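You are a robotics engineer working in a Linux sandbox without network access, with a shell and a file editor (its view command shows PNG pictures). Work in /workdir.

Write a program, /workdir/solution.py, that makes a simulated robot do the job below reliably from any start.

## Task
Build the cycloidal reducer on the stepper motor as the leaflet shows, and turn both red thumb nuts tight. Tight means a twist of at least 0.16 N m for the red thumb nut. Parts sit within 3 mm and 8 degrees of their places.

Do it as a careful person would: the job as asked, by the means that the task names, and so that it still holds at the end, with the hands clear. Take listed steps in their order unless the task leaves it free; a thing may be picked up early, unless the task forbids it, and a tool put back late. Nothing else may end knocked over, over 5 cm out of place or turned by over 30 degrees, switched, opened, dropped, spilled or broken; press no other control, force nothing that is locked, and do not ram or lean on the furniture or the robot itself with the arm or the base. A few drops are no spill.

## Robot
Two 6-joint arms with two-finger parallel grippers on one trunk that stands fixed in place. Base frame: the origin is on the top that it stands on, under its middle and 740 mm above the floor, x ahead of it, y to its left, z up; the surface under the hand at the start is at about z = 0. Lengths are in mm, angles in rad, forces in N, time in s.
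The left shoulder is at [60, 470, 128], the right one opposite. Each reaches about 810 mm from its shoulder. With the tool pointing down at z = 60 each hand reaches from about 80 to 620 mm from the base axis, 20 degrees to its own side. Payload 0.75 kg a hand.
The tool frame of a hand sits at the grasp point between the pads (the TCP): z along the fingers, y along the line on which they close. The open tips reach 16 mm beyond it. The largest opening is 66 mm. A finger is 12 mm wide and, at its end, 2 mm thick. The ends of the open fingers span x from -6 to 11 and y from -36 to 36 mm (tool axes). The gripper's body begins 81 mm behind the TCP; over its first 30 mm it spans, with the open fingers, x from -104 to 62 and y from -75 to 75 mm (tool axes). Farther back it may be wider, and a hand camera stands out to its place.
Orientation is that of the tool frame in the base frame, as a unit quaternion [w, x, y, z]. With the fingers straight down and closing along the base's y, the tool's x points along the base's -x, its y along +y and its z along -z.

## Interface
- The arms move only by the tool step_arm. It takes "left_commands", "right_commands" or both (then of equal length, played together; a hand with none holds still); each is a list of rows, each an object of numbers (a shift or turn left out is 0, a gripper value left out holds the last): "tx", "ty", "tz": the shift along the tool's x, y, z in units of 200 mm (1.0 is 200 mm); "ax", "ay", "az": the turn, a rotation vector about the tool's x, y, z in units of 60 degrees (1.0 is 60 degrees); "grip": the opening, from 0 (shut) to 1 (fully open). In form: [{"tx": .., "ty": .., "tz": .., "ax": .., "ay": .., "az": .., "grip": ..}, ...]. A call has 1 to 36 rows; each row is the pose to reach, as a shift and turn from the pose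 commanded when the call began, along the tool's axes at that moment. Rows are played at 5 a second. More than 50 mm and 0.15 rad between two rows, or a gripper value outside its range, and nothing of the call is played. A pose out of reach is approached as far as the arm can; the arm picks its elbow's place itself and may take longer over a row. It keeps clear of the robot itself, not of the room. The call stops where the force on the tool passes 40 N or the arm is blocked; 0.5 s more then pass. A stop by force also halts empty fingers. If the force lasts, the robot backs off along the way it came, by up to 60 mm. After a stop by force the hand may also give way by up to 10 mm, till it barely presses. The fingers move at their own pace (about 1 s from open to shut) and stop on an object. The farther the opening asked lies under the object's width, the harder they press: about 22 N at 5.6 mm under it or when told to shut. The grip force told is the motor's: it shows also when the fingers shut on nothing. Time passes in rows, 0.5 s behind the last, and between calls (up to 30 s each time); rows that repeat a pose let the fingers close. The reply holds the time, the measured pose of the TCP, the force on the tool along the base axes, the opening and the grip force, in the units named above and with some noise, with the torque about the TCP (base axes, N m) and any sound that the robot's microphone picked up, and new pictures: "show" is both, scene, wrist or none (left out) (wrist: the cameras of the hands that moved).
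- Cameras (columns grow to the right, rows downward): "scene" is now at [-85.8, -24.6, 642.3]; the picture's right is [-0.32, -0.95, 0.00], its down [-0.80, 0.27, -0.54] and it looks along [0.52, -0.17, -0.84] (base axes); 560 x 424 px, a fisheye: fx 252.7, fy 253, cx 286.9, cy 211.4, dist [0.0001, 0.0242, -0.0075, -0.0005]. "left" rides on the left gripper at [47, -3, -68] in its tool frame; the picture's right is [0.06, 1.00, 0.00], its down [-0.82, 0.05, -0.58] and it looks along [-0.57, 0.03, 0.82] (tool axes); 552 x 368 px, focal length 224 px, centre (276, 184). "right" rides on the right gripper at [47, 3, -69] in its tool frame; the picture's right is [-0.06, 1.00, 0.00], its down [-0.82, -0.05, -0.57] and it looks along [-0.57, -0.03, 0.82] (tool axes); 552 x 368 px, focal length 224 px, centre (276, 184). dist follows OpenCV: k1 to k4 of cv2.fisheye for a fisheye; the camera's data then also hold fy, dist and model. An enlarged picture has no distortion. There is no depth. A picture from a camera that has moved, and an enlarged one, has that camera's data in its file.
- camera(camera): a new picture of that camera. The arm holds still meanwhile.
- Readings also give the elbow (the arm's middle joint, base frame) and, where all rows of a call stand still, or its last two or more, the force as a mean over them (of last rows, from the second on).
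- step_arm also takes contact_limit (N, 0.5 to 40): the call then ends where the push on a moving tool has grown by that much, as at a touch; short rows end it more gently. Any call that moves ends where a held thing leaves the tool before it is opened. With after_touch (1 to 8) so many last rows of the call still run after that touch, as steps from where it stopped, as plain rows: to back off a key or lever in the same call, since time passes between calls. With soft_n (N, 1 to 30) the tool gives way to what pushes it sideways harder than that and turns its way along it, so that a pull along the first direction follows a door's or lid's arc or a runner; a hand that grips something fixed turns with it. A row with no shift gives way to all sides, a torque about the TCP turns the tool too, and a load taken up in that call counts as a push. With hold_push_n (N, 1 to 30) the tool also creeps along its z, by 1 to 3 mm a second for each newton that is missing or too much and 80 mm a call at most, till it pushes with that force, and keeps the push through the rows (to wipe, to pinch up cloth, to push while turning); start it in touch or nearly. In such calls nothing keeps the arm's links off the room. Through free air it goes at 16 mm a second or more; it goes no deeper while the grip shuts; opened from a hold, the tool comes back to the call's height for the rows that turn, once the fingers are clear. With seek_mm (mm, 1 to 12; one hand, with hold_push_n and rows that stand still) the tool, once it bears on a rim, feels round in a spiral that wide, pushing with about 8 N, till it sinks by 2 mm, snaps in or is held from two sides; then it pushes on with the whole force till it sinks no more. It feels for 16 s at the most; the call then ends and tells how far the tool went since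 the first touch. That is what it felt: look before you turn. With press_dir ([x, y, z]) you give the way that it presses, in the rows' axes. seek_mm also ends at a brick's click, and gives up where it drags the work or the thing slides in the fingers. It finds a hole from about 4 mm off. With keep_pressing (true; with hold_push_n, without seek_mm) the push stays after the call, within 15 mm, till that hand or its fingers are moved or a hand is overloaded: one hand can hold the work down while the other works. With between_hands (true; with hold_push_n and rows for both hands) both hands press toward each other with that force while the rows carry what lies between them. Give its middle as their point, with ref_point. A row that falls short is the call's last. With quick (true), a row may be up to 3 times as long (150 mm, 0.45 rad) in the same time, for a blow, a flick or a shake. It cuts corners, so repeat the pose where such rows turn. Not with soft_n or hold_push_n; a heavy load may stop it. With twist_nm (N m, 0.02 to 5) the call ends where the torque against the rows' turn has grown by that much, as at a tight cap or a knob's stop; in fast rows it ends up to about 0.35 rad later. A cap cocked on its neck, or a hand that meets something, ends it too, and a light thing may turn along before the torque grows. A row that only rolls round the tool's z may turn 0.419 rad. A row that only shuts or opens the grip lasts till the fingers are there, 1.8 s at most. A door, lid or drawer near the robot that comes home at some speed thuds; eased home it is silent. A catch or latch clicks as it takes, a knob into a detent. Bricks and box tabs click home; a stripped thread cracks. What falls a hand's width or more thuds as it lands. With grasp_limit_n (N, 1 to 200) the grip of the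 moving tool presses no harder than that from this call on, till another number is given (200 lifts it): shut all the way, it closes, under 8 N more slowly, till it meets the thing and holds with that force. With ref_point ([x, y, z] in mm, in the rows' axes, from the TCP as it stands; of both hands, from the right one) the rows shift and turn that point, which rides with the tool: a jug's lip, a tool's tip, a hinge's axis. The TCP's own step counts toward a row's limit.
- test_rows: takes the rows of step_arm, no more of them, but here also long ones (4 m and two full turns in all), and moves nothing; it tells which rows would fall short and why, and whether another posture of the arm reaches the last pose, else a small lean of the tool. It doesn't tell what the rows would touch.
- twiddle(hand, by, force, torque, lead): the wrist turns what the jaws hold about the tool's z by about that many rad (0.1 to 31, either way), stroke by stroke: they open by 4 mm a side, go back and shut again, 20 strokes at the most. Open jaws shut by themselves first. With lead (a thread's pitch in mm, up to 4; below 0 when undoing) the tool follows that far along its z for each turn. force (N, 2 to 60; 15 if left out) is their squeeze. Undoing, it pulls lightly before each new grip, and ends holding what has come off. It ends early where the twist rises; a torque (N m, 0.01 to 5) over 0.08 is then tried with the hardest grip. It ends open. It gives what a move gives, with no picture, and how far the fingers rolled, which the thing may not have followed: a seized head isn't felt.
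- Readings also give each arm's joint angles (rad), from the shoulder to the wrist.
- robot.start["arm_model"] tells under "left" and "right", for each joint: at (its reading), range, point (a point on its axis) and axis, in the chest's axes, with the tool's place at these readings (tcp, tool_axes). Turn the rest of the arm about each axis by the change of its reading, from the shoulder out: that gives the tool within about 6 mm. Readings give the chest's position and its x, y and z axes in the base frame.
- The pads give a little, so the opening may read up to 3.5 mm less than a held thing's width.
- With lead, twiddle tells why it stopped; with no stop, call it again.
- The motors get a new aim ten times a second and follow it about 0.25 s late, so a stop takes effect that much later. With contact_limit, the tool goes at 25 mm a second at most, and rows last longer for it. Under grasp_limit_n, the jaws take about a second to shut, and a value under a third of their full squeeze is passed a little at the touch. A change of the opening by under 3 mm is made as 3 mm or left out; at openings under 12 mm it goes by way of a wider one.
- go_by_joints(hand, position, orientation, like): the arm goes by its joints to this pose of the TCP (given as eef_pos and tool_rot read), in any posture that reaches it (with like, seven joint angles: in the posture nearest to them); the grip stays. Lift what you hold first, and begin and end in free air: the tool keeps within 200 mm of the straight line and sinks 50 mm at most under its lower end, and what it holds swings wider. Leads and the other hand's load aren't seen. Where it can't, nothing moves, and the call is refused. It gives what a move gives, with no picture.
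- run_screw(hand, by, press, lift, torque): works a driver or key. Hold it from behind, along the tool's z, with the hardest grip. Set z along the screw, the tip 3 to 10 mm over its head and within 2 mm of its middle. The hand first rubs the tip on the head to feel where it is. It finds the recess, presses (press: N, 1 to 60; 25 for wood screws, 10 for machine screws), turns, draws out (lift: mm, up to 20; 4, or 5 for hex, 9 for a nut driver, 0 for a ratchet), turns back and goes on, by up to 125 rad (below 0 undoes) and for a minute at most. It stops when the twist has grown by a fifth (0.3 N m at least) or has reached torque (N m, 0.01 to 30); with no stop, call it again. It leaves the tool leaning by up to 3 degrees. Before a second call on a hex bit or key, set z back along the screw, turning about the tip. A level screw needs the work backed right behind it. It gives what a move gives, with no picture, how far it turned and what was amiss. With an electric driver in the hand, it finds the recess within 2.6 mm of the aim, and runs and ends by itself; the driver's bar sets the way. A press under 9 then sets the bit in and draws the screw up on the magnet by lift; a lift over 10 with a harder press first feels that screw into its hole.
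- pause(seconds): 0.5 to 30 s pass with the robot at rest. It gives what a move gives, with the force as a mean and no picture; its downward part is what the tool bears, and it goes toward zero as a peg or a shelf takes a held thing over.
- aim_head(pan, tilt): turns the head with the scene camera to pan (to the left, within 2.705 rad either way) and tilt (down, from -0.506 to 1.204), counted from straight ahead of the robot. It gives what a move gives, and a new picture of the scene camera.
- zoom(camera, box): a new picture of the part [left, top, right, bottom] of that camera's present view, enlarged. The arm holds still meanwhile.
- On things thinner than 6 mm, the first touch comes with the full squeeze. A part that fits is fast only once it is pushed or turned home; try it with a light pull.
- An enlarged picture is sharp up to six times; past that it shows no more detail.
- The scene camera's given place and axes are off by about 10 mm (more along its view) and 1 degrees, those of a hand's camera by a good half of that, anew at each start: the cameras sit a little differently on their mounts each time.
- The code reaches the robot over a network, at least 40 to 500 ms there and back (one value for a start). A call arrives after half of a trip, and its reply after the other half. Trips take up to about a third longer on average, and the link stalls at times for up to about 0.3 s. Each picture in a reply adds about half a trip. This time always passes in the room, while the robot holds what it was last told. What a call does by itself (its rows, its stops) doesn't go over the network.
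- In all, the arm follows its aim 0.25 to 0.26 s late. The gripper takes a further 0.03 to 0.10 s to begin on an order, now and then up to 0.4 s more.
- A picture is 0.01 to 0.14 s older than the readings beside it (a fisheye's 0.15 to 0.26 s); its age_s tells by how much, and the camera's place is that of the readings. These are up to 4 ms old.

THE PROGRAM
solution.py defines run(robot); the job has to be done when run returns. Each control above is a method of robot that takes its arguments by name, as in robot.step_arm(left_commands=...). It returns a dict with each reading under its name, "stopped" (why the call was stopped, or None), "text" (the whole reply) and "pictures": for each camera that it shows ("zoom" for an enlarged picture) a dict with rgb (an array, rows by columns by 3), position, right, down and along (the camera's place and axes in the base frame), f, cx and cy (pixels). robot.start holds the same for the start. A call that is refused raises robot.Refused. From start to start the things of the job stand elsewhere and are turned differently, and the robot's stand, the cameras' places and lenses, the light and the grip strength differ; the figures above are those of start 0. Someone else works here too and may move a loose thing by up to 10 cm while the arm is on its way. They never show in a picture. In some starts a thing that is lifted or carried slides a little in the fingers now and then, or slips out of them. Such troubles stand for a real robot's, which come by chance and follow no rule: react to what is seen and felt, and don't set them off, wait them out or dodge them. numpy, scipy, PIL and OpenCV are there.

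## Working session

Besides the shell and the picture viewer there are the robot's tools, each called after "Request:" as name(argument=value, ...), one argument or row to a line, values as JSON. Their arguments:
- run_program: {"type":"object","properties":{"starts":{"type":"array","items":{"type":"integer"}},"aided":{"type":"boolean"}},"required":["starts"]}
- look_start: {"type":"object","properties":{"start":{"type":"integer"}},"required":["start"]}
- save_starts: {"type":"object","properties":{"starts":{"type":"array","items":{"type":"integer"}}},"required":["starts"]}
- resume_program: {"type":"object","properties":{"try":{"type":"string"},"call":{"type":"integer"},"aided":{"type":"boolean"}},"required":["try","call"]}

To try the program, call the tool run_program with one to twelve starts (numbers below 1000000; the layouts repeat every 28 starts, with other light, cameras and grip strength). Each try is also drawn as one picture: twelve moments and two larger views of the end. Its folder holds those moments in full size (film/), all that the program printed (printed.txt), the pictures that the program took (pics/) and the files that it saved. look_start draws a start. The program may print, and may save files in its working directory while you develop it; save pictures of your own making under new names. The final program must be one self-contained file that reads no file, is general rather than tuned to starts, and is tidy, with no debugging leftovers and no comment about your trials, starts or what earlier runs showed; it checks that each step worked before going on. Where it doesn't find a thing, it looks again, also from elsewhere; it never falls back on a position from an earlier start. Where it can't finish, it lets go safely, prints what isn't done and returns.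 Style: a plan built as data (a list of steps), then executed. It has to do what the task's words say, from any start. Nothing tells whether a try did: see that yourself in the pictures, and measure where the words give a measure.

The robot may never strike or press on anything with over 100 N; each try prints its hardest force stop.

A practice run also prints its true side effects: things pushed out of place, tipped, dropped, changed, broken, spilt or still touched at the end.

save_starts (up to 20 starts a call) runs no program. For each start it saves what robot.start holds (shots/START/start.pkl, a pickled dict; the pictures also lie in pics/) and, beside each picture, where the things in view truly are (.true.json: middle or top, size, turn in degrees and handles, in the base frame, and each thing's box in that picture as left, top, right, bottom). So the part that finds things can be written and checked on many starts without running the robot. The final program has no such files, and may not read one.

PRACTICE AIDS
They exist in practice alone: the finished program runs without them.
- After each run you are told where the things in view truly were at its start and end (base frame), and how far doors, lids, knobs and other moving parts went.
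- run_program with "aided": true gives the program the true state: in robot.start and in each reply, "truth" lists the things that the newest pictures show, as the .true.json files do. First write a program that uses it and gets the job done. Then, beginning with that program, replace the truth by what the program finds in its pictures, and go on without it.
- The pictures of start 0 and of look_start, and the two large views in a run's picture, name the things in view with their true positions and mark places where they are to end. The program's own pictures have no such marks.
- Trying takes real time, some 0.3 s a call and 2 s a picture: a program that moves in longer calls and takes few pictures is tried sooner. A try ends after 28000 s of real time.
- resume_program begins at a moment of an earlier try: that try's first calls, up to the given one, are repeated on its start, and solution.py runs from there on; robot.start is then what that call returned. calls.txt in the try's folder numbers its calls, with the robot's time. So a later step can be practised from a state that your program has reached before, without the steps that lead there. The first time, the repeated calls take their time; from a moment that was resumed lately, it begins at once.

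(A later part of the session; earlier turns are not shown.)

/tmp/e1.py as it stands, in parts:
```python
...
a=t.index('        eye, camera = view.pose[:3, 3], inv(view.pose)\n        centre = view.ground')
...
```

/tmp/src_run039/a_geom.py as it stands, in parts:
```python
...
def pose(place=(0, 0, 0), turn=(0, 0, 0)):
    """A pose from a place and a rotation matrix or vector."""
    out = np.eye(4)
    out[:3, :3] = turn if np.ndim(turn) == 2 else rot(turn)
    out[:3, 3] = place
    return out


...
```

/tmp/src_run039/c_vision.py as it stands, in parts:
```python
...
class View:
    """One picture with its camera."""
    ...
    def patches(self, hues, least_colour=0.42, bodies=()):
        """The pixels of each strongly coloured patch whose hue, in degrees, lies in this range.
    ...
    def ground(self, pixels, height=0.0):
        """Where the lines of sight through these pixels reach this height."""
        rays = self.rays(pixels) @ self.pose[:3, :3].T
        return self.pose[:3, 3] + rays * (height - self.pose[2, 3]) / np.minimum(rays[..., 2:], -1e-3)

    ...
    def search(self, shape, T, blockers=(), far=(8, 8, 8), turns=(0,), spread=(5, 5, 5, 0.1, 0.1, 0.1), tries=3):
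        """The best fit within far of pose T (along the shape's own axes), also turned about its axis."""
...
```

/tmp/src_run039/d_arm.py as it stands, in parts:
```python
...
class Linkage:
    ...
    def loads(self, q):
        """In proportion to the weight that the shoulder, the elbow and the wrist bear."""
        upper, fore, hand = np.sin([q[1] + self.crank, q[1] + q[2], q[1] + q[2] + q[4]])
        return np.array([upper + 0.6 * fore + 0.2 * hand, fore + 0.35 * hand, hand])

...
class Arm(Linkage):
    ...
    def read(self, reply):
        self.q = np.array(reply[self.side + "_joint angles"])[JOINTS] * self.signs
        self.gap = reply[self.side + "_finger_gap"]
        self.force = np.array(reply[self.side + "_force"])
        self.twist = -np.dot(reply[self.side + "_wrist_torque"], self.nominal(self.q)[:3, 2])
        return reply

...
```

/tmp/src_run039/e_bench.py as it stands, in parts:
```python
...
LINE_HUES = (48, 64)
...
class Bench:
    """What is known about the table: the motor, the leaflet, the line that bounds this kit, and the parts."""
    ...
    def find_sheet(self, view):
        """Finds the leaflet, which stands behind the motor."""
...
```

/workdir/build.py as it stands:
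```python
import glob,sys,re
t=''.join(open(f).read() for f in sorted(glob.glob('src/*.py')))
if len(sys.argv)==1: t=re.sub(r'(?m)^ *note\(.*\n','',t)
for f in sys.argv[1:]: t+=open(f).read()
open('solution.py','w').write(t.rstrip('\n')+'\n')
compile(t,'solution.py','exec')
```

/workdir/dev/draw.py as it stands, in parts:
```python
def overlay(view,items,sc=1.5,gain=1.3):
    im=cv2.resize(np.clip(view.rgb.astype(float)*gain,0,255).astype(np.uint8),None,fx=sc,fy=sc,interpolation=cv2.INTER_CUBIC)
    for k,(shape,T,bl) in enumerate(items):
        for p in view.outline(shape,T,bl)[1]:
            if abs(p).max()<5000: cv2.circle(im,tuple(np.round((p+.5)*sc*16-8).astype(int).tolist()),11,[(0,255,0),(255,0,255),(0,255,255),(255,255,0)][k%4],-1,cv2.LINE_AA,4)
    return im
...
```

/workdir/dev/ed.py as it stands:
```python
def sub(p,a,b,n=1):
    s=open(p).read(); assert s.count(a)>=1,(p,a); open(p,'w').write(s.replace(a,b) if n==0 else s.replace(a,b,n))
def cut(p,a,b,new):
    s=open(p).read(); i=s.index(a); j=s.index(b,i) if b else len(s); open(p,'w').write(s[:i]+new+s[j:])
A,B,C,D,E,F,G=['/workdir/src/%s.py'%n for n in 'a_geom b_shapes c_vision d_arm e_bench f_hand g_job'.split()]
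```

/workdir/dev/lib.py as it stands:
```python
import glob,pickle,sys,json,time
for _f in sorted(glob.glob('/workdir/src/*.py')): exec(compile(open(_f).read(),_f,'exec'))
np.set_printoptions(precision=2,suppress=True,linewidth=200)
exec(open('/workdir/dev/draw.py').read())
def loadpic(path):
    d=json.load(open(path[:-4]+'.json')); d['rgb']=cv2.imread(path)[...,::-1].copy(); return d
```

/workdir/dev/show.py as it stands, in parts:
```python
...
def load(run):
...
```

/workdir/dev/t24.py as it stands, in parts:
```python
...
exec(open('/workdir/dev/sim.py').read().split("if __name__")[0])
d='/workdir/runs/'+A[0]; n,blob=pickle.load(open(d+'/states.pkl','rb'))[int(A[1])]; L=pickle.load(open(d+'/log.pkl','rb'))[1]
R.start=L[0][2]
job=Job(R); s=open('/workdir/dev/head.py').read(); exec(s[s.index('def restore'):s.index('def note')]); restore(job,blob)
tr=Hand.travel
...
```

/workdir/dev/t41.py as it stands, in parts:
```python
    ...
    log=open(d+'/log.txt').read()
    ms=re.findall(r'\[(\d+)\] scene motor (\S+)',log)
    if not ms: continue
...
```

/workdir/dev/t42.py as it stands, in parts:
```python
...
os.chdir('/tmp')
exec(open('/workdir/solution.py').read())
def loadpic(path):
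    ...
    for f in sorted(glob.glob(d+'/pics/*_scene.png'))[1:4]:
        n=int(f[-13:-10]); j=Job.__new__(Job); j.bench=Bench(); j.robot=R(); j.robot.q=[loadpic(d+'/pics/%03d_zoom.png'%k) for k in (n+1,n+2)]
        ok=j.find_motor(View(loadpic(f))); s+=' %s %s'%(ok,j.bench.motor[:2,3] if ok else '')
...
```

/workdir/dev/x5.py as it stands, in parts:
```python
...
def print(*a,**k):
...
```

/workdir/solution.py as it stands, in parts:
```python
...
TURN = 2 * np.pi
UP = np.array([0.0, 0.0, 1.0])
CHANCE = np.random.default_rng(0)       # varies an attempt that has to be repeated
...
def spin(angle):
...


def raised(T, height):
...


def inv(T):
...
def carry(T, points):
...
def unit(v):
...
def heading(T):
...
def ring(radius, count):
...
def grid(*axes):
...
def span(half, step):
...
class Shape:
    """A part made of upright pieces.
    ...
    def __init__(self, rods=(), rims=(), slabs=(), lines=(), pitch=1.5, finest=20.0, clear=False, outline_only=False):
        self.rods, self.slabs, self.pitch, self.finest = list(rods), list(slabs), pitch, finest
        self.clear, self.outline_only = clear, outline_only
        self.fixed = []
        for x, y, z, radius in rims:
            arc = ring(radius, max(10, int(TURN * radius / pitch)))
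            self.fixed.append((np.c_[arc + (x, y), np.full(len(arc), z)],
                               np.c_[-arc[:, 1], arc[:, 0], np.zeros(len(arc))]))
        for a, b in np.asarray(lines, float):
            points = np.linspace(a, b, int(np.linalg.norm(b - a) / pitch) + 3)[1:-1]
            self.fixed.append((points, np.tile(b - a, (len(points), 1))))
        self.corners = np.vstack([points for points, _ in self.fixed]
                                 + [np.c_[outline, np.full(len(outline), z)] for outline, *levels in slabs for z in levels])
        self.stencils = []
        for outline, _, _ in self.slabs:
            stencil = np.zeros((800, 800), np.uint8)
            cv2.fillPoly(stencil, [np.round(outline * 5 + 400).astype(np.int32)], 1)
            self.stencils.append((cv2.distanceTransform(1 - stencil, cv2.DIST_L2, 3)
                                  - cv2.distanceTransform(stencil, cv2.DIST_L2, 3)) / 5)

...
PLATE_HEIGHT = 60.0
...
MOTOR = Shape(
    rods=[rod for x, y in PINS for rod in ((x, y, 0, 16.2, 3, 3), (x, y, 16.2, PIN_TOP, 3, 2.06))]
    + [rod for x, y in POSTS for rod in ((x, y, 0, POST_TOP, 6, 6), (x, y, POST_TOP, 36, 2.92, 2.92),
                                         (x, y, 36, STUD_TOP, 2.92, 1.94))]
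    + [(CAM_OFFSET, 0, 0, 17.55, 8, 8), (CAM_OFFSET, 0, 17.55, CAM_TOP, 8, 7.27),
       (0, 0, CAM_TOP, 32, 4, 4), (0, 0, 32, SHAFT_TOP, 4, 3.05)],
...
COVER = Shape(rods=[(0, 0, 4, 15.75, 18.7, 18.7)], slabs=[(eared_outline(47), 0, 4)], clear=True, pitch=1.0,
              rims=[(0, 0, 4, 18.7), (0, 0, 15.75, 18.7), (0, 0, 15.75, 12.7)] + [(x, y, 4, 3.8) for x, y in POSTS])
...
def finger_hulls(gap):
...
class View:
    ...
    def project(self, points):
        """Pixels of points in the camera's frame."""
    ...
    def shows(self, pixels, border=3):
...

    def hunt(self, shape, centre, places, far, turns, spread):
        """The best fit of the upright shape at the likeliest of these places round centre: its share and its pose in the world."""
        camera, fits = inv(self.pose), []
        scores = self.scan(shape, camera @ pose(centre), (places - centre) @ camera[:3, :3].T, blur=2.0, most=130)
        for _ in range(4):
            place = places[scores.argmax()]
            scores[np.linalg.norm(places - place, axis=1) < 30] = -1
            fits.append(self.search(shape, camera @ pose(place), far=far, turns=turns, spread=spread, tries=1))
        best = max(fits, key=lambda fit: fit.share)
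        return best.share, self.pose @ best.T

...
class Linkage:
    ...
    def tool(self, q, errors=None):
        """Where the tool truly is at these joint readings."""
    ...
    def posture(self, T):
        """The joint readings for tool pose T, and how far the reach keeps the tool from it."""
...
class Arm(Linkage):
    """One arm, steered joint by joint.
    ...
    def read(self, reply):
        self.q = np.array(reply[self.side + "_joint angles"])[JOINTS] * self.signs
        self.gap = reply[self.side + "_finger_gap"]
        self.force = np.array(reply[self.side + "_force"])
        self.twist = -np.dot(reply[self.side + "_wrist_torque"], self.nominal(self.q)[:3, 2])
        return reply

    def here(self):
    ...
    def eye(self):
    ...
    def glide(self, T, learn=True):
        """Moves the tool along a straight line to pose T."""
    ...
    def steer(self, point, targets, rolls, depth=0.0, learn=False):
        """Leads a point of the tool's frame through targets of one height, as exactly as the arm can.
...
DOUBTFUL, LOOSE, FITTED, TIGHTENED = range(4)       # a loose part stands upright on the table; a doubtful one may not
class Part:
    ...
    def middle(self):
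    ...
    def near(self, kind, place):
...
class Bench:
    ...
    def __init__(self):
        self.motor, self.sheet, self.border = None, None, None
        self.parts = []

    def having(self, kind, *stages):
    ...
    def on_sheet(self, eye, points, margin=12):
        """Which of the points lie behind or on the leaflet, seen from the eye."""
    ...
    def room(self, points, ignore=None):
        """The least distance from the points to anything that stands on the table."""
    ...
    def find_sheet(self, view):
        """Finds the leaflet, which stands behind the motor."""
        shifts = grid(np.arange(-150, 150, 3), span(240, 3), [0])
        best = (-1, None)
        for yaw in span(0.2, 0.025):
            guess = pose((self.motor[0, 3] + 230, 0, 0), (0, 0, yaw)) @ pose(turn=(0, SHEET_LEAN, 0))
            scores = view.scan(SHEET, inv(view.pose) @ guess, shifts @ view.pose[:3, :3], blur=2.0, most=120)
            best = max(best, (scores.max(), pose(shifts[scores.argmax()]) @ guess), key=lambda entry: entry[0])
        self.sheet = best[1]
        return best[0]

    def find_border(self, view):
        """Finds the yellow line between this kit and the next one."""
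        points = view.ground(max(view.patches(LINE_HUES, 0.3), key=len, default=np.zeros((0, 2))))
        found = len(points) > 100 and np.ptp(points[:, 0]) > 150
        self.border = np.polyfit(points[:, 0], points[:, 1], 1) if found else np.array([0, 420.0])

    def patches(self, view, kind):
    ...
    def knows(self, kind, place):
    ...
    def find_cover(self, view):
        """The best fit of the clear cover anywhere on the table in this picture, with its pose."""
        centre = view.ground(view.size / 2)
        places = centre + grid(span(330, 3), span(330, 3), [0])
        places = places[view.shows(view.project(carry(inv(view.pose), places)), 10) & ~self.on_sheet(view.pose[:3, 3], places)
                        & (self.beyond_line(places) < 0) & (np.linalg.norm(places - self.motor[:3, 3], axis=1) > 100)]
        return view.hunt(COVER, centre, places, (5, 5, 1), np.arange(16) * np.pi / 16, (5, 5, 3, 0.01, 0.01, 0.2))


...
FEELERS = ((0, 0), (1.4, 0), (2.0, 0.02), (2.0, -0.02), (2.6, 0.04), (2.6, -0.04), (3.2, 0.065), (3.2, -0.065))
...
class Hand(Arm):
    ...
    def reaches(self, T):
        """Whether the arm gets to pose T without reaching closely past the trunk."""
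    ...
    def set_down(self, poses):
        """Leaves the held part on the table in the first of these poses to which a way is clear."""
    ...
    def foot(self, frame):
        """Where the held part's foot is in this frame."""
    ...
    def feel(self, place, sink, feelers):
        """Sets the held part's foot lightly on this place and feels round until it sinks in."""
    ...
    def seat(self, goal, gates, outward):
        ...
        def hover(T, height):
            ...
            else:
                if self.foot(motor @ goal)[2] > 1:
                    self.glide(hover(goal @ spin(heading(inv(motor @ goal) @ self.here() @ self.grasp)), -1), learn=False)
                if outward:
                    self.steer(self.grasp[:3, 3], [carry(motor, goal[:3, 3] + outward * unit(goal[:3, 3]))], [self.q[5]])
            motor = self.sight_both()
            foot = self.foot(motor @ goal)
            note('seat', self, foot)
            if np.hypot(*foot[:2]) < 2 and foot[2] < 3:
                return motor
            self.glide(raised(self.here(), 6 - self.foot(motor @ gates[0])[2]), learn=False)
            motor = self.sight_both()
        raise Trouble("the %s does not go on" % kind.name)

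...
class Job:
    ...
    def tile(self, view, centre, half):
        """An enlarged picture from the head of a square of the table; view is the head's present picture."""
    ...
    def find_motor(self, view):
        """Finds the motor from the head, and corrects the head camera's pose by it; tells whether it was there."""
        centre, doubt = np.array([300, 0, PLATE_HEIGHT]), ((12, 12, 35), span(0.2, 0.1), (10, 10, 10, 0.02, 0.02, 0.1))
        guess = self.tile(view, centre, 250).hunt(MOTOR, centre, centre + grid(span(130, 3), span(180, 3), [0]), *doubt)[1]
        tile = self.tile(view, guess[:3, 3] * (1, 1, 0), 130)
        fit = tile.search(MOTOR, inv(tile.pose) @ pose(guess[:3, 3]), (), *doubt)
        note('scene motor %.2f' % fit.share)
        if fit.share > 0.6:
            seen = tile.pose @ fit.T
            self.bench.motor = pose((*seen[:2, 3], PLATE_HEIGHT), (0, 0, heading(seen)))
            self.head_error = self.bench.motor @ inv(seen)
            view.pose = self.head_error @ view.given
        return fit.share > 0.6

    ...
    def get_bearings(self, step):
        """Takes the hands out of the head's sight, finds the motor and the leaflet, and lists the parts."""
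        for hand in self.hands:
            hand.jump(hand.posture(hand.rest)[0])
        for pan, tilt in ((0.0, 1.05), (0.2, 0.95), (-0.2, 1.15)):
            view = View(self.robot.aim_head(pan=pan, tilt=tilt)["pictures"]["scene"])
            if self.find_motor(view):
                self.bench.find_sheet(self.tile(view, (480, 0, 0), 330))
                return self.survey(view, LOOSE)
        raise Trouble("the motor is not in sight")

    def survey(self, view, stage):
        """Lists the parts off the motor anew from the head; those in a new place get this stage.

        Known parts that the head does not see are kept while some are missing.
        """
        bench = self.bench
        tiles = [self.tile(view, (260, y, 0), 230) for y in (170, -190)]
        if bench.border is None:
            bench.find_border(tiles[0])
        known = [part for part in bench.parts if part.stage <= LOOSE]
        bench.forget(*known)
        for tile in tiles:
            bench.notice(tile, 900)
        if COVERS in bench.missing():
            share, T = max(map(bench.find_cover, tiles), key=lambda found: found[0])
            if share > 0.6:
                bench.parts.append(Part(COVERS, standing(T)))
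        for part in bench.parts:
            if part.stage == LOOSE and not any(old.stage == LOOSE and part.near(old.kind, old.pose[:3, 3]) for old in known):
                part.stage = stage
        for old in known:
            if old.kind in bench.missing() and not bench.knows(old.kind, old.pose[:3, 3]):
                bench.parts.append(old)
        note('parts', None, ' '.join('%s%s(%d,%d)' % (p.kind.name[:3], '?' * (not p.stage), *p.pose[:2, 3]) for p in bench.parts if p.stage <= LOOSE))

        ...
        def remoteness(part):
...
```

```bash
cd /workdir && cat dev/calls.py; python3 dev/calls.py 039_start115 350 356 right v | cut -c1-260; python3 dev/calls.py 039_start93 415 420 right v | cut -c1-260
```

```text
# calls.py FOLDER first last side : joints, commands and readings of calls
import sys,pickle,numpy as np
np.set_printoptions(precision=3,suppress=True,linewidth=220)
exec(open('/workdir/dev/lib.py').read())
np.set_printoptions(precision=3,suppress=True,linewidth=220)
F,L=pickle.load(open('/workdir/runs/%s/log.pkl'%sys.argv[1],'rb')); s=sys.argv[4]
for n in range(int(sys.argv[2]),int(sys.argv[3])+1):
    name,kw,r=L[n]
    if s+'_eef_pos' not in r: print(n,name); continue
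    rows=kw.get(s+'_commands',[])
    print(n,name[:4],len(rows),'t%.1f'%r['t'],np.array(r[s+'_joint angles'])[JOINTS],r[s+'_eef_pos'],'F',r[s+'_force'],'M',r[s+'_wrist_torque'],'gap',r[s+'_finger_gap'])
    if len(sys.argv)>5:
        for w in rows: print('     ',np.array([w[k] for k in('tx','ty','tz')])*200,np.array([w[k] for k in('ax','ay','az')])*np.pi/3,round(w['grip']*66,1))
350 step 2 t401.1 [ 1.073  0.468  1.264  0.082  1.403 -2.103] [277.7, -35.5, 121.5] F [-2.5, -2.9, 0.7] M [0.02, -0.06, -0.1] gap 20.0
      [-1.437  4.038 14.573] [-0.009 -0.012  0.002] 0.0
      [-1.437  4.038 14.573] [-0.009 -0.012  0.002] 0.0
351 step 2 t402.1 [ 1.075  0.468  1.253  0.089  1.412 -2.091] [276.1, -33.0, 125.4] F [0.3, -0.5, -4.7] M [0.0, -0.1, 0.06] gap 20.0
      [ -6.009  -7.497 -18.658] [0.038 0.02  0.002] 0.0
      [ -6.009  -7.497 -18.658] [0.038 0.02  0.002] 0.0
352 camera
353 step 4 t403.9 [ 1.079  0.48   1.253  0.075  1.412 -2.087] [276.8, -33.9, 119.0] F [1.0, 1.4, -0.4] M [0.08, -0.02, 0.0] gap 19.6
      [ 0.919  1.765 -0.01 ] [-0.009  0.005 -0.001] 0.0
      [ 1.936  3.338 18.986] [-0.043 -0.014  0.002] 0.0
      [ 2.094  3.723 22.711] [-0.05  -0.018  0.002] 0.0
      [ 2.094  3.723 22.711] [-0.05  -0.018  0.002] 0.0
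354 go_b 0 t404.7 [ 1.079  0.48   1.253  0.077  1.412 -2.087] [276.8, -33.9, 119.0] F [1.3, 2.7, 1.6] M [-0.01, 0.14, 0.07] gap 19.6
355 step 4 t406.1 [ 1.077  0.461  1.171  0.073  1.511 -2.079] [277.1, -34.7, 153.0] F [0.9, -0.2, -4.1] M [0.1, 0.02, 0.12] gap 19.6
      [ -1.153  -2.061 -20.873] [0.02  0.008 0.005] 0.0
      [ -2.075  -2.215 -32.18 ] [0.02  0.008 0.004] 0.0
      [ -2.989  -2.362 -43.489] [0.02  0.008 0.003] 0.0
      [ -2.989  -2.362 -43.489] [0.02  0.008 0.003] 0.0
356 step 24 t412.0 [0.953 0.799 0.642 0.019 1.669 0.312] [381.3, -11.0, 133.5] F [-10.3, -14.1, -4.2] M [0.09, 0.03, 0.11] gap 19.6
      [ 1.27  -0.797 -0.006] [ 0.004  0.006 -0.   ] 0.0
      [ 1.27  -0.797 -0.006] [ 0.004  0.006 -0.   ] 0.0
      [ 1.27  -0.797 -0.006] [ 0.004  0.006 -0.   ] 0.0
      [10.795  1.032 15.146] [-0.027 -0.004  0.134] 0.0
      [15.92  -0.969 15.313] [-0.026  0.001  0.253] 0.0
      [21.044 -2.856 15.527] [-0.025  0.006  0.372] 0.0
      [26.164 -4.63  15.787] [-0.023  0.01   0.491] 0.0
      [31.278 -6.289 16.095] [-0.021  0.015  0.61 ] 0.0
      [36.385 -7.834 16.447] [-0.018  0.019  0.73 ] 0.0
      [41.483 -9.264 16.846] [-0.015  0.024  0.849] 0.0
      [ 46.568 -10.578  17.289] [-0.012  0.028  0.968] 0.0
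      [ 51.639 -11.778  17.776] [-0.008  0.032  1.087] 0.0
      [ 56.695 -12.862  18.307] [-0.004  0.035  1.206] 0.0
      [ 61.732 -13.831  18.882] [0.001 0.039 1.326] 0.0
      [ 66.749 -14.684  19.499] [0.006 0.042 1.445] 0.0
      [ 71.743 -15.421  20.159] [0.012 0.044 1.565] 0.0
      [ 76.713 -16.043  20.86 ] [0.018 0.047 1.684] 0.0
      [ 81.657 -16.549  21.602] [0.024 0.049 1.803] 0.0
      [ 86.571 -16.94   22.384] [0.031 0.051 1.923] 0.0
      [ 91.455 -17.215  23.206] [0.038 0.052 2.042] 0.0
      [ 96.306 -17.376  24.068] [0.046 0.053 2.162] 0.0
      [101.122 -17.422  24.969] [0.055 0.053 2.281] 0.0
      [105.901 -17.353  25.907] [0.063 0.052 2.401] 0.0
      [110.64  -17.17   26.883] [0.073 0.051 2.521] 0.0
415 camera
416 step 4 t513.3 [ 1.107  0.487  1.243 -0.023  1.435 -2.026] [280.8, -38.6, 118.2] F [-6.0, -10.1, 0.4] M [0.07, -0.1, -0.11] gap 21.0
      [ 0.474 -0.948 -0.003] [ 0.005  0.002 -0.   ] 0.0
      [-0.02  -0.874 18.659] [-0.029 -0.015 -0.001] 0.0
      [-0.17  -0.773 22.726] [-0.037 -0.018 -0.001] 0.0
      [-0.17  -0.773 22.726] [-0.037 -0.018 -0.001] 0.0
417 camera
418 step 9 t516.1 [ 1.103  0.492  1.234 -0.023  1.435 -1.33 ] [283.2, -37.1, 118.3] F [-4.3, -6.6, -0.6] M [-0.01, -0.06, 0.08] gap 21.0
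      [ 0.031 -0.42  -0.   ] [0.002 0.    0.126] 0.0
      [-0.174 -0.396 -0.   ] [ 0.002 -0.001  0.243] 0.0
      [-0.378 -0.373 -0.001] [ 0.002 -0.002  0.36 ] 0.0
      [-0.359 -0.364 -0.993] [ 0.003 -0.002  0.36 ] 0.0
      [ 0.345 -0.844 -0.996] [0.007 0.001 0.476] 0.0
      [ 0.516 -1.143 -0.998] [0.008 0.001 0.593] 0.0
      [ 0.686 -1.442 -1.001] [0.01  0.001 0.71 ] 0.0
      [ 0.686 -1.442 -1.001] [0.01  0.001 0.71 ] 0.0
      [ 0.686 -1.442 -1.001] [0.01  0.001 0.71 ] 0.0
419 step 2 t518.1 [ 1.103  0.492  1.234 -0.019  1.433 -1.33 ] [283.0, -36.9, 118.2] F [1.5, 3.7, 2.0] M [-0.11, 0.04, -0.01] gap 30.0
      [0. 0. 0.] [0. 0. 0.] 30.0
      [0. 0. 0.] [0. 0. 0.] 30.0
420 step 4 t519.5 [ 1.101  0.475  1.173 -0.021  1.503 -1.326] [284.2, -37.1, 144.9] F [-0.5, -1.8, -4.4] M [0.08, -0.11, -0.02] gap 30.0
      [ -0.154  -0.723 -25.192] [ 0.033 -0.011  0.002] 30.0
      [  0.135  -0.343 -33.358] [ 0.033 -0.011  0.002] 30.0
      [  0.422   0.041 -41.522] [ 0.033 -0.011  0.003] 30.0
      [  0.422   0.041 -41.522] [ 0.033 -0.011  0.003] 30.0
```

```bash
cd /workdir && cat > dev/t43.py <<'EOF'
import glob,re,numpy as np
np.set_printoptions(precision=2,suppress=True,linewidth=200)
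def vec(s): return np.array([float(x) for x in re.search(r'\[([^\]]*)\]',s[s.index(' '):]).group(1).split()])
rows=[]
for d in sorted(glob.glob('/workdir/runs/03[3679]_start*')):
    L=open(d+'/log.txt').read().split('\n'); cur=None
    for i,l in enumerate(L):
        if ' choice ' in l: cur='nut' if 'red thumb' in l else None; seats=[];feels=[];strokes=[]
        if cur and ' seat ' in l: seats.append(vec(l))
        if cur and ' feel ' in l: feels.append(vec(l))
        if cur and ' stroke ' in l: strokes.append(np.hypot(*vec(l)[:2]))
        if cur and ' check ' in l and seats:
            sh=float(l.split()[3]); dd=vec(l)
            rows.append((np.hypot(*seats[-1][:2]),seats[-1][2],feels[-1][2] if feels else 9,len(seats),len(strokes),max(strokes+[0]),sh,np.hypot(*dd[:2]),dd[2],d[-12:])); cur=None
rows.sort()
print(len(rows)); 
A=np.array([r[:9] for r in rows]); print(np.percentile(A,[5,50,90,95],axis=0))
for r in rows:
    if r[0]>0.8 or r[6]<0.6 or r[5]>2.3 or r[1]>0.9: print(np.array(r[:9]),r[9])
EOF
python3 dev/t43.py
```

```text
85
[[ 0.15 -1.14 -3.23  1.    5.    0.68  0.91  0.14 -2.18]
 [ 0.48 -0.56 -1.92  1.    7.    1.13  0.94  0.36 -1.25]
 [ 0.93 -0.07 -1.26  1.    8.    1.63  0.97  0.73 -0.71]
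 [ 1.15 -0.01 -1.18  1.    8.    1.88  0.97  0.78 -0.53]]
[ 0.86 -1.03 -2.49  2.    7.    1.02  0.89  0.79 -1.96] /033_start30
[ 0.87 -0.81 -1.65  1.    7.    1.01  0.94  0.6  -1.51] /033_start34
[ 0.88 -0.99 -1.5   1.    7.    1.35  0.95  0.36 -1.16] /036_start60
[ 0.9  -0.82 -2.84  1.    7.    1.13  0.94  0.36 -1.26] /036_start62
[ 0.92 -1.54 -3.03  1.    7.    2.02  0.92  0.23 -1.41] /037_start69
[ 0.93 -1.06 -2.88  1.    7.    1.97  0.92  0.83 -2.02] /036_start62
[ 0.96 -1.17 -1.67  1.    8.    1.11  0.94  0.47 -1.42] /037_start67
[ 1.   -1.03 -3.33  1.    7.    1.35  0.88  0.3  -1.  ] /037_start86
[ 1.04 -1.12 -3.36  1.    7.    1.57  0.92  1.01 -2.3 ] /039_start97
[ 1.17 -1.48 -1.84  1.    7.    1.81  0.94  0.45 -1.58] /036_start65
[ 1.18 -1.5  -3.36  1.    8.    2.33  0.94  0.4  -1.19] /037_start66
[ 1.53  0.48 -0.93  2.    1.    2.9   0.26  1.79 -4.82] /039_start93
[ 1.75 -0.72 -1.73  1.    7.    1.22  0.95  0.38 -0.4 ] /036_start65
[ 1.78 -0.02 -2.02  1.    6.    1.24  0.97  0.26 -0.42] /037_start86
```

```bash
cd /workdir && cat >> dev/t43.py <<'EOF'
print(np.sort(A[:,1])[-8:])
import collections
Z=collections.defaultdict(list)
for d in sorted(glob.glob('/workdir/runs/03[3679]_start*')):
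    for l in open(d+'/log.txt'):
        if ' choice ' in l: cur=l.split()[3]
        if ' seat ' in l: Z[cur].append(vec(l))
for k,v in Z.items():
    v=np.array(v); print(k,len(v),'z top',np.sort(v[:,2])[-8:],'lat top',np.sort(np.hypot(v[:,0],v[:,1]))[-8:])
EOF
python3 dev/t43.py | tail -6
```

```text
[-0.06 -0.04 -0.02 -0.01  0.01  0.04  0.19  0.48]
roller 305 z top [ 1.51  1.59  1.61  1.83  2.12  2.14  2.24 13.42] lat top [0.95 0.96 0.97 0.97 0.98 1.03 1.12 1.26]
lobed 47 z top [ 1.05  1.29  1.57  3.52  8.79 11.77 18.04 18.12] lat top [0.93 0.98 1.03 1.03 1.04 1.05 1.26 1.86]
output 43 z top [ 0.1   0.17  0.26  0.48  0.68  0.78  1.65 12.71] lat top [0.92 0.94 1.01 1.02 1.06 1.2  1.25 1.42]
cover 48 z top [ 2.2   2.49 19.26 23.44 23.58 23.66 23.75 23.91] lat top [0.99 1.04 1.06 1.22 1.23 1.25 1.27 2.92]
red 91 z top [0.01 0.03 0.04 0.18 0.19 0.26 0.48 0.48] lat top [1.45 1.53 1.75 1.78 2.14 2.23 2.91 9.13]
```

```bash
cd /workdir && cat > /tmp/e4.py <<'EOF'
exec(open('/workdir/dev/ed.py').read())
sub(F,"if np.hypot(*foot[:2]) < 2 and foot[2] < 3:","if np.hypot(*foot[:2]) < 2 and foot[2] < min(3, (gates[0][2, 3] - goal[2, 3]) / 5):")
EOF
python3 /tmp/e4.py; python3 build.py; wc -l solution.py; awk 'length>120{print FILENAME": "FNR": "length}' solution.py | wc -l; awk 'length>120{print FNR": "length": "$0}' solution.py | cut -c1-160
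cat > dev/lint.py <<'EOF'
import ast,re,collections
t=open('/workdir/solution.py').read(); tree=ast.parse(t)
words=collections.Counter(re.findall(r'[A-Za-z_]\w*',re.sub(r'"""[\s\S]*?"""|#.*','',t)))
print('once:',[n for n in {x.name for x in ast.walk(tree) if isinstance(x,(ast.FunctionDef,ast.ClassDef))}|{x.id for x in ast.walk(tree) if isinstance(x,ast.Name) and isinstance(x.ctx,ast.Store)}|{x.attr for x in ast.walk(tree) if isinstance(x,ast.Attribute) and isinstance(x.ctx,ast.Store)} if words[n]<2])
for f in ast.walk(tree):
    if isinstance(f,ast.FunctionDef):
        st={x.id for x in ast.walk(f) if isinstance(x,ast.Name) and isinstance(x.ctx,ast.Store)}|{a.arg for a in f.args.args}
        ld={x.id for x in ast.walk(f) if isinstance(x,ast.Name) and isinstance(x.ctx,ast.Load)}
        u=st-ld-{'_','self'}
        if u: print('unused in',f.name,u)
import builtins
defs={x.name for x in ast.walk(tree) if isinstance(x,(ast.FunctionDef,ast.ClassDef))}|{x.id for x in ast.walk(tree) if isinstance(x,ast.Name) and isinstance(x.ctx,ast.Store)}|{x.arg for x in ast.walk(tree) if isinstance(x,ast.arg)}|{(a.asname or a.name) for x in ast.walk(tree) if isinstance(x,(ast.Import,ast.ImportFrom)) for a in x.names}|{x.name for x in ast.walk(tree) if isinstance(x,ast.ExceptHandler)}|set(dir(builtins))
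print('undefined',{x.id for x in ast.walk(tree) if isinstance(x,ast.Name)}-defs)
EOF
python3 dev/lint.py; grep -n -i -E "note|debug|trial|run [0-9]|start [0-9]|truth|open\(" solution.py; grep -h TEXT runs/039_*/log.txt | cut -d' ' -f2- | cut -c1-90 | sed 's/[0-9]\+/N/g' | sort | uniq -c | sort -rn | head
```

```text
1734 solution.py
32
136: 124:                                  + [np.c_[outline, np.full(len(outline), z)] for outline, *levels in slabs for z in levels])
238: 126: ROLLER = Shape(rods=[(0, 0, 0.3, 15.7, 6.45, 6.45)], rims=[(0, 0, z, r) for z in (0.3, 15.7) for r in (6.45, 3.6)], pitch=0.5)
335: 127:             self.colours = cv2.split(cv2.cvtColor(smooth / np.median(smooth[light >= np.median(light)], 0), cv2.COLOR_RGB2HSV))
450: 131:         """The best fit of the upright shape at the likeliest of these places round centre: its share and its pose in the world."""
461: 122:         """Shifts the shape from pose T onto a patch of pixels; returns how well it covers that (0 to 1), and its pose."""
469: 124:         """The best fit from those of the rough poses that match best the picture's edges or the shape's patch of colour."""
480: 124:                 for found, coarseness in zip(matches, (12, 40)) for _, T in sorted(found, key=lambda match: -match[0])[:16]]
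515: 122:         self.upper, self.fore, self.hand = np.linalg.norm([elbow - shoulder, wrist - elbow, model["tcp"] - wrist], axis=1)
561: 121:         nearest = self.upper * np.sin(back) + np.sqrt(max(self.fore ** 2 - (height - self.upper * np.cos(back)) ** 2, 0))
708: 124:                 jacobian = np.array([carry(self.tool(q + 1e-4 * np.eye(6)[joint]), point) - now for joint in used]).T / 1e-4
756: 122:                 for tilt in np.arange(0, self.tumble + 0.01, TURN / 24) for axis in ring(tilt, 1 + int(47 * np.sin(tilt)))
771: 122: ROBOT_BULK = np.array([(0, 0, 55, 700), (60, 470, 105, 40), (60, -470, 105, 40), (60, 470, 65, 170), (60, -470, 65, 170)])
869: 125:         return [place for _, place in sorted(found, key=lambda entry: -entry[0])[:kind.count] if not self.knows(kind, place)]
885: 126:         places = places[view.shows(view.project(carry(inv(view.pose), places)), 10) & ~self.on_sheet(view.pose[:3, 3], places)
947: 123:                 if room < min(14, *(least - 1.5 + 0.15 * max(np.linalg.norm(place - end) - 10, 0) for end, least in ends)):
965: 122:         """Goes to the first of these poses to which a way is clear, or as near as the arm reaches; returns its number."""
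1015: 121:         blockers = [(hull, camera @ tool, 1.0) for hull in finger_hulls(self.part.kind.width if self.part else self.gap)]
1033: 122:         """The pose of a fallen part on the line of sight to this point, on the table or on the motor, if there is one."""
1100: 127:         turns = [pose(part.middle(), turn) @ pose(-part.middle()) for turn in np.vstack([0 * UP, np.eye(3), -np.eye(3)]) * 0.1]
1132: 124:             swivels = [self.here() @ tips @ pose(turn=(0, angle, 0)) @ inv(tips) @ self.grasp for angle in span(0.72, 0.12)]
1233: 121:                 if self.foot(motor @ gate)[2] > -sink and not self.feel((motor @ gate)[:3, 3], sink, FEELERS[:patience]):
1237: 122:                     self.glide(hover(goal @ spin(heading(inv(motor @ goal) @ self.here() @ self.grasp)), -1), learn=False)
1239: 121:                     self.steer(self.grasp[:3, 3], [carry(motor, goal[:3, 3] + outward * unit(goal[:3, 3]))], [self.q[5]])
1267: 124:         """Turns the nut with three grips that span one of its flats; returns the best twist beyond the wrist's friction."""
1369: 123:         guess = self.tile(view, centre, 250).hunt(MOTOR, centre, centre + grid(span(130, 3), span(180, 3), [0]), *doubt)[1]
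1411: 125:             if part.stage == LOOSE and not any(old.stage == LOOSE and part.near(old.kind, old.pose[:3, 3]) for old in known):
1470: 122:                 yield (min(room, 12) + min(self.bench.room(sight, part), 10) / 2 + min(headroom, 50) / 10 - 25 * abs(lean)
1479: 126:             if not (hand.reaches(pose(6 * unit((T[:3, 3] - hand.shoulder) * (1, 1, 0))) @ raised(T, 50)) and hand.reaches(T)):
1541: 122:         hand.set_down(poses + [spot @ hanging for spot in spots[:60:6] if hand.reaches(spot @ hanging @ inv(hand.grasp))])
1565: 124:         others = [part for part in self.bench.parts if part.stage == LOOSE and part not in parts and remoteness(part) < 160]
1567: 124:                 or any(self.shift(part, lambda moved: remoteness(moved) > 180) for part in sorted(others, key=remoteness))):
1571: 124:         """Accepts a fallen part that sits at one of the goals; any other is put on the table, upright or more nearly so."""
once: ['run', 'force']
unused in lost {'step'}
unused in get_bearings {'step'}
unused in untaught {'step'}
undefined set()
      1 step_arm TEXT stopped in row N (right hand): the held thing left the tool; the commanded p
      1 step_arm TEXT stopped in row N (right hand): the force on the tool passed its limit at N 
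```

```bash
cd /workdir && cat > dev/t44.py <<'EOF'
exec(open('/workdir/dev/lib.py').read())
import os,re
out=[]
for d in sorted(glob.glob('runs/03[3679]_*')):
    if not os.path.isdir(d): continue
    log=open(d+'/log.txt').read()
    n=int(re.findall(r'\[(\d+)\] scene motor (\S+)',log)[-1][0])
    st=pickle.load(open(d+'/states.pkl','rb')); s=pickle.loads(st[min(st)][1])
    b=Bench(); b.motor=s['motor']; v=View(loadpic(d+'/pics/%03d_zoom.png'%(n+1))); v.pose=s['head']@v.given
    sc=b.find_sheet(v)
    w=View(loadpic(d+'/pics/%03d_zoom.png'%(n+2))); w.pose=s['head']@w.given
    pts=w.ground(max(w.patches(LINE_HUES,0.3),key=len,default=np.zeros((0,2))))
    b2=Bench(); b2.motor=s['motor']@pose((-330,0,0)); neg=b2.find_sheet(v)
    out.append((sc,neg,len(pts),np.ptp(pts[:,0]),*s['border']))
out=np.array(out); print(len(out)); print(out.min(0)); print(np.median(out,0)); print(out.max(0))
EOF
python3 dev/t44.py
```

```text
44
[   0.57    0.1  5636.    418.62   -0.02  224.02]
[   0.67    0.13 7219.    623.68   -0.    328.17]
[   0.72    0.2  7536.    637.15    0.02  347.14]
```

```bash
cd /workdir && cat > /tmp/e5.py <<'EOF'
exec(open('/workdir/dev/ed.py').read())
sub(E,'''        self.motor, self.sheet, self.border = None, None, None
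        self.parts = []
''','''        self.motor, self.sheet, self.parts = None, None, []
        self.border = np.array([0, SHOULDER[1]])        # slope and offset; till a line is seen, the left arm's base
''')
sub(E,'''ROBOT_BULK = np.array([(0, 0, 55, 700), (60, 470, 105, 40), (60, -470, 105, 40), (60, 470, 65, 170), (60, -470, 65, 170)])
''','''SHOULDER = np.array([60, 470])
ROBOT_BULK = np.array([(0, 0, 55, 700)]
                      + [(*SHOULDER * (1, side), *size) for size in ((105, 40), (65, 170)) for side in (1, -1)])
''')
sub(E,'"""Finds the leaflet, which stands behind the motor."""','"""Finds the leaflet, which stands behind the motor; tells whether it was there."""')
sub(E,'''        self.sheet = best[1]
        return best[0]
''','''        self.sheet = best[1] if best[0] > 0.35 else None
        return self.sheet is not None
''')
sub(E,'''        found = len(points) > 100 and np.ptp(points[:, 0]) > 150
        self.border = np.polyfit(points[:, 0], points[:, 1], 1) if found else np.array([0, 420.0])
''','''        if len(points) > 100 and np.ptp(points[:, 0]) > 150:
            self.border = np.polyfit(points[:, 0], points[:, 1], 1)
''')
sub(G,'''            if self.find_motor(view):
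                self.bench.find_sheet(self.tile(view, (480, 0, 0), 330))
''','''            if self.find_motor(view) and self.bench.find_sheet(self.tile(view, (480, 0, 0), 330)):
''')
sub(G,'"the motor is not in sight"','"the motor or the leaflet is not in sight"')
sub(G,'''        if bench.border is None:
            bench.find_border(tiles[0])
''','''        bench.find_border(tiles[0])
''')
sub(D,'''        self.force = np.array(reply[self.side + "_force"])
''','')
open('/workdir/dev/head.py','a').write('''_read=Arm.read
def _r(self,reply):
    self.force=np.array(reply[self.side+"_force"]); return _read(self,reply)
Arm.read=_r
''')
EOF
python3 /tmp/e5.py; python3 build.py; cp solution.py /tmp/before_wrap.py
cat > /tmp/e6.py <<'EOF'
exec(open('/workdir/dev/ed.py').read())
sub(B,'''        self.corners = np.vstack([points for points, _ in self.fixed]
                                 + [np.c_[outline, np.full(len(outline), z)] for outline, *levels in slabs for z in levels])
''','''        faces = [np.c_[outline, np.full(len(outline), z)] for outline, *levels in slabs for z in levels]
        self.corners = np.vstack([points for points, _ in self.fixed] + faces)
''')
sub(B,'''ROLLER = Shape(rods=[(0, 0, 0.3, 15.7, 6.45, 6.45)], rims=[(0, 0, z, r) for z in (0.3, 15.7) for r in (6.45, 3.6)], pitch=0.5)''',
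'''ROLLER = Shape(rods=[(0, 0, 0.3, 15.7, 6.45, 6.45)], pitch=0.5,
               rims=[(0, 0, z, r) for z in (0.3, 15.7) for r in (6.45, 3.6)])''')
sub(C,'''            self.colours = cv2.split(cv2.cvtColor(smooth / np.median(smooth[light >= np.median(light)], 0), cv2.COLOR_RGB2HSV))
''','''            white = np.median(smooth[light >= np.median(light)], 0)
            self.colours = cv2.split(cv2.cvtColor(smooth / white, cv2.COLOR_RGB2HSV))
''')
sub(C,'"""The best fit of the upright shape at the likeliest of these places round centre: its share and its pose in the world."""','"""The share and the world pose of the upright shape\'s best fit at one of these places round centre."""')
sub(C,'"""Shifts the shape from pose T onto a patch of pixels; returns how well it covers that (0 to 1), and its pose."""','"""Shifts the shape from pose T onto a patch of pixels; returns their overlap (0 to 1) and the pose."""')
sub(C,'''"""The best fit from those of the rough poses that match best the picture's edges or the shape's patch of colour."""''','''"""The best fit from the rough poses that match best the picture's edges or the shape's patch of colour."""''')
sub(C,'''                for found, coarseness in zip(matches, (12, 40)) for _, T in sorted(found, key=lambda match: -match[0])[:16]]''',
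'''                for found, coarseness in zip(matches, (12, 40))
                for _, T in sorted(found, key=lambda match: -match[0])[:16]]''')
sub(D,'''        self.upper, self.fore, self.hand = np.linalg.norm([elbow - shoulder, wrist - elbow, model["tcp"] - wrist], axis=1)''',
'''        self.upper, self.fore, self.hand = np.linalg.norm(np.diff([shoulder, elbow, wrist, model["tcp"]], axis=0), axis=1)''')
sub(D,'''        self.upper, self.fore, self.hand = np.linalg.norm(np.diff([shoulder, elbow, wrist, model["tcp"]], axis=0), axis=1)''',
'''        bones = np.diff([shoulder, elbow, wrist, model["tcp"]], axis=0)
        self.upper, self.fore, self.hand = np.linalg.norm(bones, axis=1)''')
sub(D,'''        nearest = self.upper * np.sin(back) + np.sqrt(max(self.fore ** 2 - (height - self.upper * np.cos(back)) ** 2, 0))
''','''        rise = height - self.upper * np.cos(back)
        nearest = self.upper * np.sin(back) + np.sqrt(max(self.fore ** 2 - rise ** 2, 0))
''')
sub(D,'''                jacobian = np.array([carry(self.tool(q + 1e-4 * np.eye(6)[joint]), point) - now for joint in used]).T / 1e-4
''','''                nudged = [carry(self.tool(q + 1e-4 * nudge), point) for nudge in np.eye(6)[used]]
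                jacobian = (np.array(nudged) - now).T / 1e-4
''')
sub(E,'''                for tilt in np.arange(0, self.tumble + 0.01, TURN / 24) for axis in ring(tilt, 1 + int(47 * np.sin(tilt)))
''','''                for tilt in np.arange(0, self.tumble + 0.01, TURN / 24)
                for axis in ring(tilt, 1 + int(47 * np.sin(tilt)))
''')
sub(E,'''        return [place for _, place in sorted(found, key=lambda entry: -entry[0])[:kind.count] if not self.knows(kind, place)]
''','''        found.sort(key=lambda entry: -entry[0])
        return [place for _, place in found[:kind.count] if not self.knows(kind, place)]
''')
sub(E,'''        centre = view.ground(view.size / 2)
        places = centre + grid(span(330, 3), span(330, 3), [0])
        places = places[view.shows(view.project(carry(inv(view.pose), places)), 10) & ~self.on_sheet(view.pose[:3, 3], places)
''','''        eye, centre = view.pose[:3, 3], view.ground(view.size / 2)
        places = centre + grid(span(330, 3), span(330, 3), [0])
        places = places[view.shows(view.project(carry(inv(view.pose), places)), 10) & ~self.on_sheet(eye, places)
''')
sub(F,'''                if room < min(14, *(least - 1.5 + 0.15 * max(np.linalg.norm(place - end) - 10, 0) for end, least in ends)):
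''','''                needs = [least - 1.5 + 0.15 * max(np.linalg.norm(place - end) - 10, 0) for end, least in ends]
                if room < min(14, *needs):
''')
sub(F,'"""Goes to the first of these poses to which a way is clear, or as near as the arm reaches; returns its number."""','"""Goes as near as it can to the first of these poses to which a way is clear; returns that pose\'s number."""')
sub(F,'''        blockers = [(hull, camera @ tool, 1.0) for hull in finger_hulls(self.part.kind.width if self.part else self.gap)]
''','''        gap = self.part.kind.width if self.part else self.gap
        blockers = [(hull, camera @ tool, 1.0) for hull in finger_hulls(gap)]
''')
sub(F,'"""The pose of a fallen part on the line of sight to this point, on the table or on the motor, if there is one."""','"""The pose of a fallen part on the line of sight to this point, on the table or the motor, or None."""')
sub(F,'''        turns = [pose(part.middle(), turn) @ pose(-part.middle()) for turn in np.vstack([0 * UP, np.eye(3), -np.eye(3)]) * 0.1]
''','''        turns = [pose(part.middle(), turn) @ pose(-part.middle())
                 for turn in np.vstack([0 * UP, np.eye(3), -np.eye(3)]) * 0.1]
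''')
sub(F,'''            swivels = [self.here() @ tips @ pose(turn=(0, angle, 0)) @ inv(tips) @ self.grasp for angle in span(0.72, 0.12)]
''','''            swivels = [self.here() @ tips @ pose(turn=(0, angle, 0)) @ inv(tips) @ self.grasp
                       for angle in span(0.72, 0.12)]
''')
sub(F,'''                if self.foot(motor @ gate)[2] > -sink and not self.feel((motor @ gate)[:3, 3], sink, FEELERS[:patience]):
''','''                entered = self.foot(motor @ gate)[2] <= -sink
                if not (entered or self.feel((motor @ gate)[:3, 3], sink, FEELERS[:patience])):
''')
sub(F,'''                    self.glide(hover(goal @ spin(heading(inv(motor @ goal) @ self.here() @ self.grasp)), -1), learn=False)
                if outward:
                    self.steer(self.grasp[:3, 3], [carry(motor, goal[:3, 3] + outward * unit(goal[:3, 3]))], [self.q[5]])
''','''                    turn = heading(inv(motor @ goal) @ self.here() @ self.grasp)
                    self.glide(hover(goal @ spin(turn), -1), learn=False)
                if outward:
                    place = carry(motor, goal[:3, 3] + outward * unit(goal[:3, 3]))
                    self.steer(self.grasp[:3, 3], [place], [self.q[5]])
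''')
sub(F,'''"""Turns the nut with three grips that span one of its flats; returns the best twist beyond the wrist's friction."""''','''"""Turns the nut with three grips spread over one flat; returns the best twist beyond the wrist's friction."""''')
sub(G,'''        centre, doubt = np.array([300, 0, PLATE_HEIGHT]), ((12, 12, 35), span(0.2, 0.1), (10, 10, 10, 0.02, 0.02, 0.1))
        guess = self.tile(view, centre, 250).hunt(MOTOR, centre, centre + grid(span(130, 3), span(180, 3), [0]), *doubt)[1]
''','''        doubt = dict(far=(12, 12, 35), turns=span(0.2, 0.1), spread=(10, 10, 10, 0.02, 0.02, 0.1))
        centre = np.array([300, 0, PLATE_HEIGHT])
        places = centre + grid(span(130, 3), span(180, 3), [0])
        guess = self.tile(view, centre, 250).hunt(MOTOR, centre, places, **doubt)[1]
''')
sub(G,'pose(guess[:3, 3]), (), *doubt)','pose(guess[:3, 3]), **doubt)')
sub(C,'''    def hunt(self, shape, centre, places, far, turns, spread):''','''    def hunt(self, shape, centre, places, **search):''')
sub(C,'''camera @ pose(place), far=far, turns=turns, spread=spread, tries=1))''','''camera @ pose(place), tries=1, **search))''')
sub(E,'''        return view.hunt(COVER, centre, places, (5, 5, 1), np.arange(16) * np.pi / 16, (5, 5, 3, 0.01, 0.01, 0.2))''',
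'''        return view.hunt(COVER, centre, places, far=(5, 5, 1), turns=np.arange(16) * np.pi / 16,
                         spread=(5, 5, 3, 0.01, 0.01, 0.2))''')
sub(G,'''        for part in bench.parts:
            if part.stage == LOOSE and not any(old.stage == LOOSE and part.near(old.kind, old.pose[:3, 3]) for old in known):
''','''        for part in bench.parts:
            unmoved = any(old.stage == LOOSE and part.near(old.kind, old.pose[:3, 3]) for old in known)
            if part.stage == LOOSE and not unmoved:
''')
sub(G,'''                yield (min(room, 12) + min(self.bench.room(sight, part), 10) / 2 + min(headroom, 50) / 10 - 25 * abs(lean)
                       - abs(hand.posture(T)[0][5]) + CHANCE.normal(0, 2 * max(self.troubles - 1, 0)), yaw)
''','''                merit = (min(room, 12) + min(self.bench.room(sight, part), 10) / 2 + min(headroom, 50) / 10
                         - 25 * abs(lean) - abs(hand.posture(T)[0][5]))
                yield merit + CHANCE.normal(0, 2 * max(self.troubles - 1, 0)), yaw
''')
sub(G,'''            if not (hand.reaches(pose(6 * unit((T[:3, 3] - hand.shoulder) * (1, 1, 0))) @ raised(T, 50)) and hand.reaches(T)):
''','''            farther = pose(6 * unit((T[:3, 3] - hand.shoulder) * (1, 1, 0)))
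            if not (hand.reaches(farther @ raised(T, 50)) and hand.reaches(T)):
''')
sub(G,'''        hand.set_down(poses + [spot @ hanging for spot in spots[:60:6] if hand.reaches(spot @ hanging @ inv(hand.grasp))])
''','''        poses += [spot @ hanging for spot in spots[:60:6] if hand.reaches(spot @ hanging @ inv(hand.grasp))]
        hand.set_down(poses)
''')
sub(G,'''        others = [part for part in self.bench.parts if part.stage == LOOSE and part not in parts and remoteness(part) < 160]
''','''        others = [part for part in sorted(self.bench.parts, key=remoteness)
                  if part.stage == LOOSE and part not in parts and remoteness(part) < 160]
''')
sub(G,'for part in sorted(others, key=remoteness))):','for part in others)):')
sub(G,'"""Accepts a fallen part that sits at one of the goals; any other is put on the table, upright or more nearly so."""','"""Accepts a fallen part that sits at one of the goals; any other is put on the table, more nearly upright."""')
EOF
python3 /tmp/e6.py; python3 build.py; awk 'length>120{print FNR": "length": "$0}' solution.py | cut -c1-160; python3 dev/lint.py; cat dev/sim.py | head -70
```

```text
once: ['run']
unused in lost {'step'}
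unused in get_bearings {'step'}
unused in untaught {'step'}
undefined set()
# kinematic dry run of the planner on random layouts:  sim.py first count
exec(open('/workdir/dev/lib.py').read())
import traceback
START=pickle.load(open(glob.glob('/workdir/runs/016_*/log.pkl')[0],'rb'))[1][0][2]
EV=[]
def note(tag,hand=None,*a):
    if tag=='relay': EV.append('~%s%s(%d,%d)l%.2f>(%d,%d)'%(hand.side[0],a[0][:3],*a[1],a[3],*a[4]))
class R: start=START; Refused=KeyError
def follow(self,corners,pace=0,learn=0): self.q=np.array(corners[-1]); self.gap=self.opening if self.opening else self.gap
Arm.follow=follow; Arm.regain_step=lambda s:None
def grip(self,o): self.opening=o; self.gap=o or 20
Arm.grip=grip
Hand.look=lambda s:None; Hand.sight_part=lambda *a,**k:None; Hand.sight_load=lambda *a:None
Hand.sight_motor=lambda s,*a:s.bench.motor; Hand.feel=lambda s,place,sink,f:(s.steer(s.grasp[:3,3],[place],[s.q[5]],3),True)[1]
Hand.run_down=lambda *a:0.3; Hand.stroke=lambda *a:0; Hand.closer=lambda s,*a:type('V',(),dict(pose=np.eye(4)))
Hand.measure=lambda s,v,sh,T,*a,**k:Fit(T,1,100,np.eye(6))
def layout(seed):
    r=np.random.default_rng(seed); job=Job(R); b=job.bench
    mx,my=r.choice([280,330]),r.choice([-80,-30,20]); b.motor=pose((mx,my,60)); b.border=np.array([0,my+320.+r.uniform(0,10)])
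    b.sheet=pose((mx+r.uniform(170,220),r.uniform(-60,60),0),(0,0,r.uniform(-.09,.09)))@pose(turn=(0,SHEET_LEAN,0))
    for kind in KINDS[::-1]:
        for _ in range(kind.count):
            while 1:
                T=pose((r.uniform(60,480),r.uniform(-360,325),0),(0,0,r.uniform(0,7) if kind.period else 0)); p=T[:3,3]; pts=carry(T,kind.points)
                d=min(np.hypot(p[0]-60,p[1]-s*470) for s in(1,-1))
                if 172<d<600 and np.hypot(*p[:2])>130 and b.room(pts)>18 and b.beyond_line(pts).max()<-15 and carry(inv(b.sheet),pts)[:,0].max()<-25: break
            b.parts.append(Part(kind,T))
    for h in job.hands: h.q=h.posture(h.rest)[0]; h.gap=66
    return job
if __name__=='__main__':
  for seed in range(int(sys.argv[1]),int(sys.argv[1])+int(sys.argv[2])):
    job=layout(seed); EV.clear(); t=time.time(); res='ok'
    try:
        for step in PLAN[2:]:
            for _ in range(30):
                if not job.vacant(step): break
                try: step.action(job,step); job.troubles=0
                except Trouble as e:
                    job.troubles+=1; EV.append('!'+str(e)); res='ok!'
                    if job.troubles==5: raise
                    job.let_go()
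            else: raise Trouble('loop')
        job.take_turn(None)
    except Trouble as e: res='FAIL %s %s @%s'%(e,[p.pose[:2,3].round().tolist() for p in job.bench.having(step.kind,0,1)],[f.name for f in traceback.extract_tb(e.__traceback__)][1:])
    if res!='ok' or time.time()-t>40 or len(sys.argv)>3: print(seed,job.bench.motor[:2,3],res,'%.0fs'%(time.time()-t),' '.join(EV),flush=True)
    else: print(seed,'ok%d'%len(EV),end='; ',flush=True)
```

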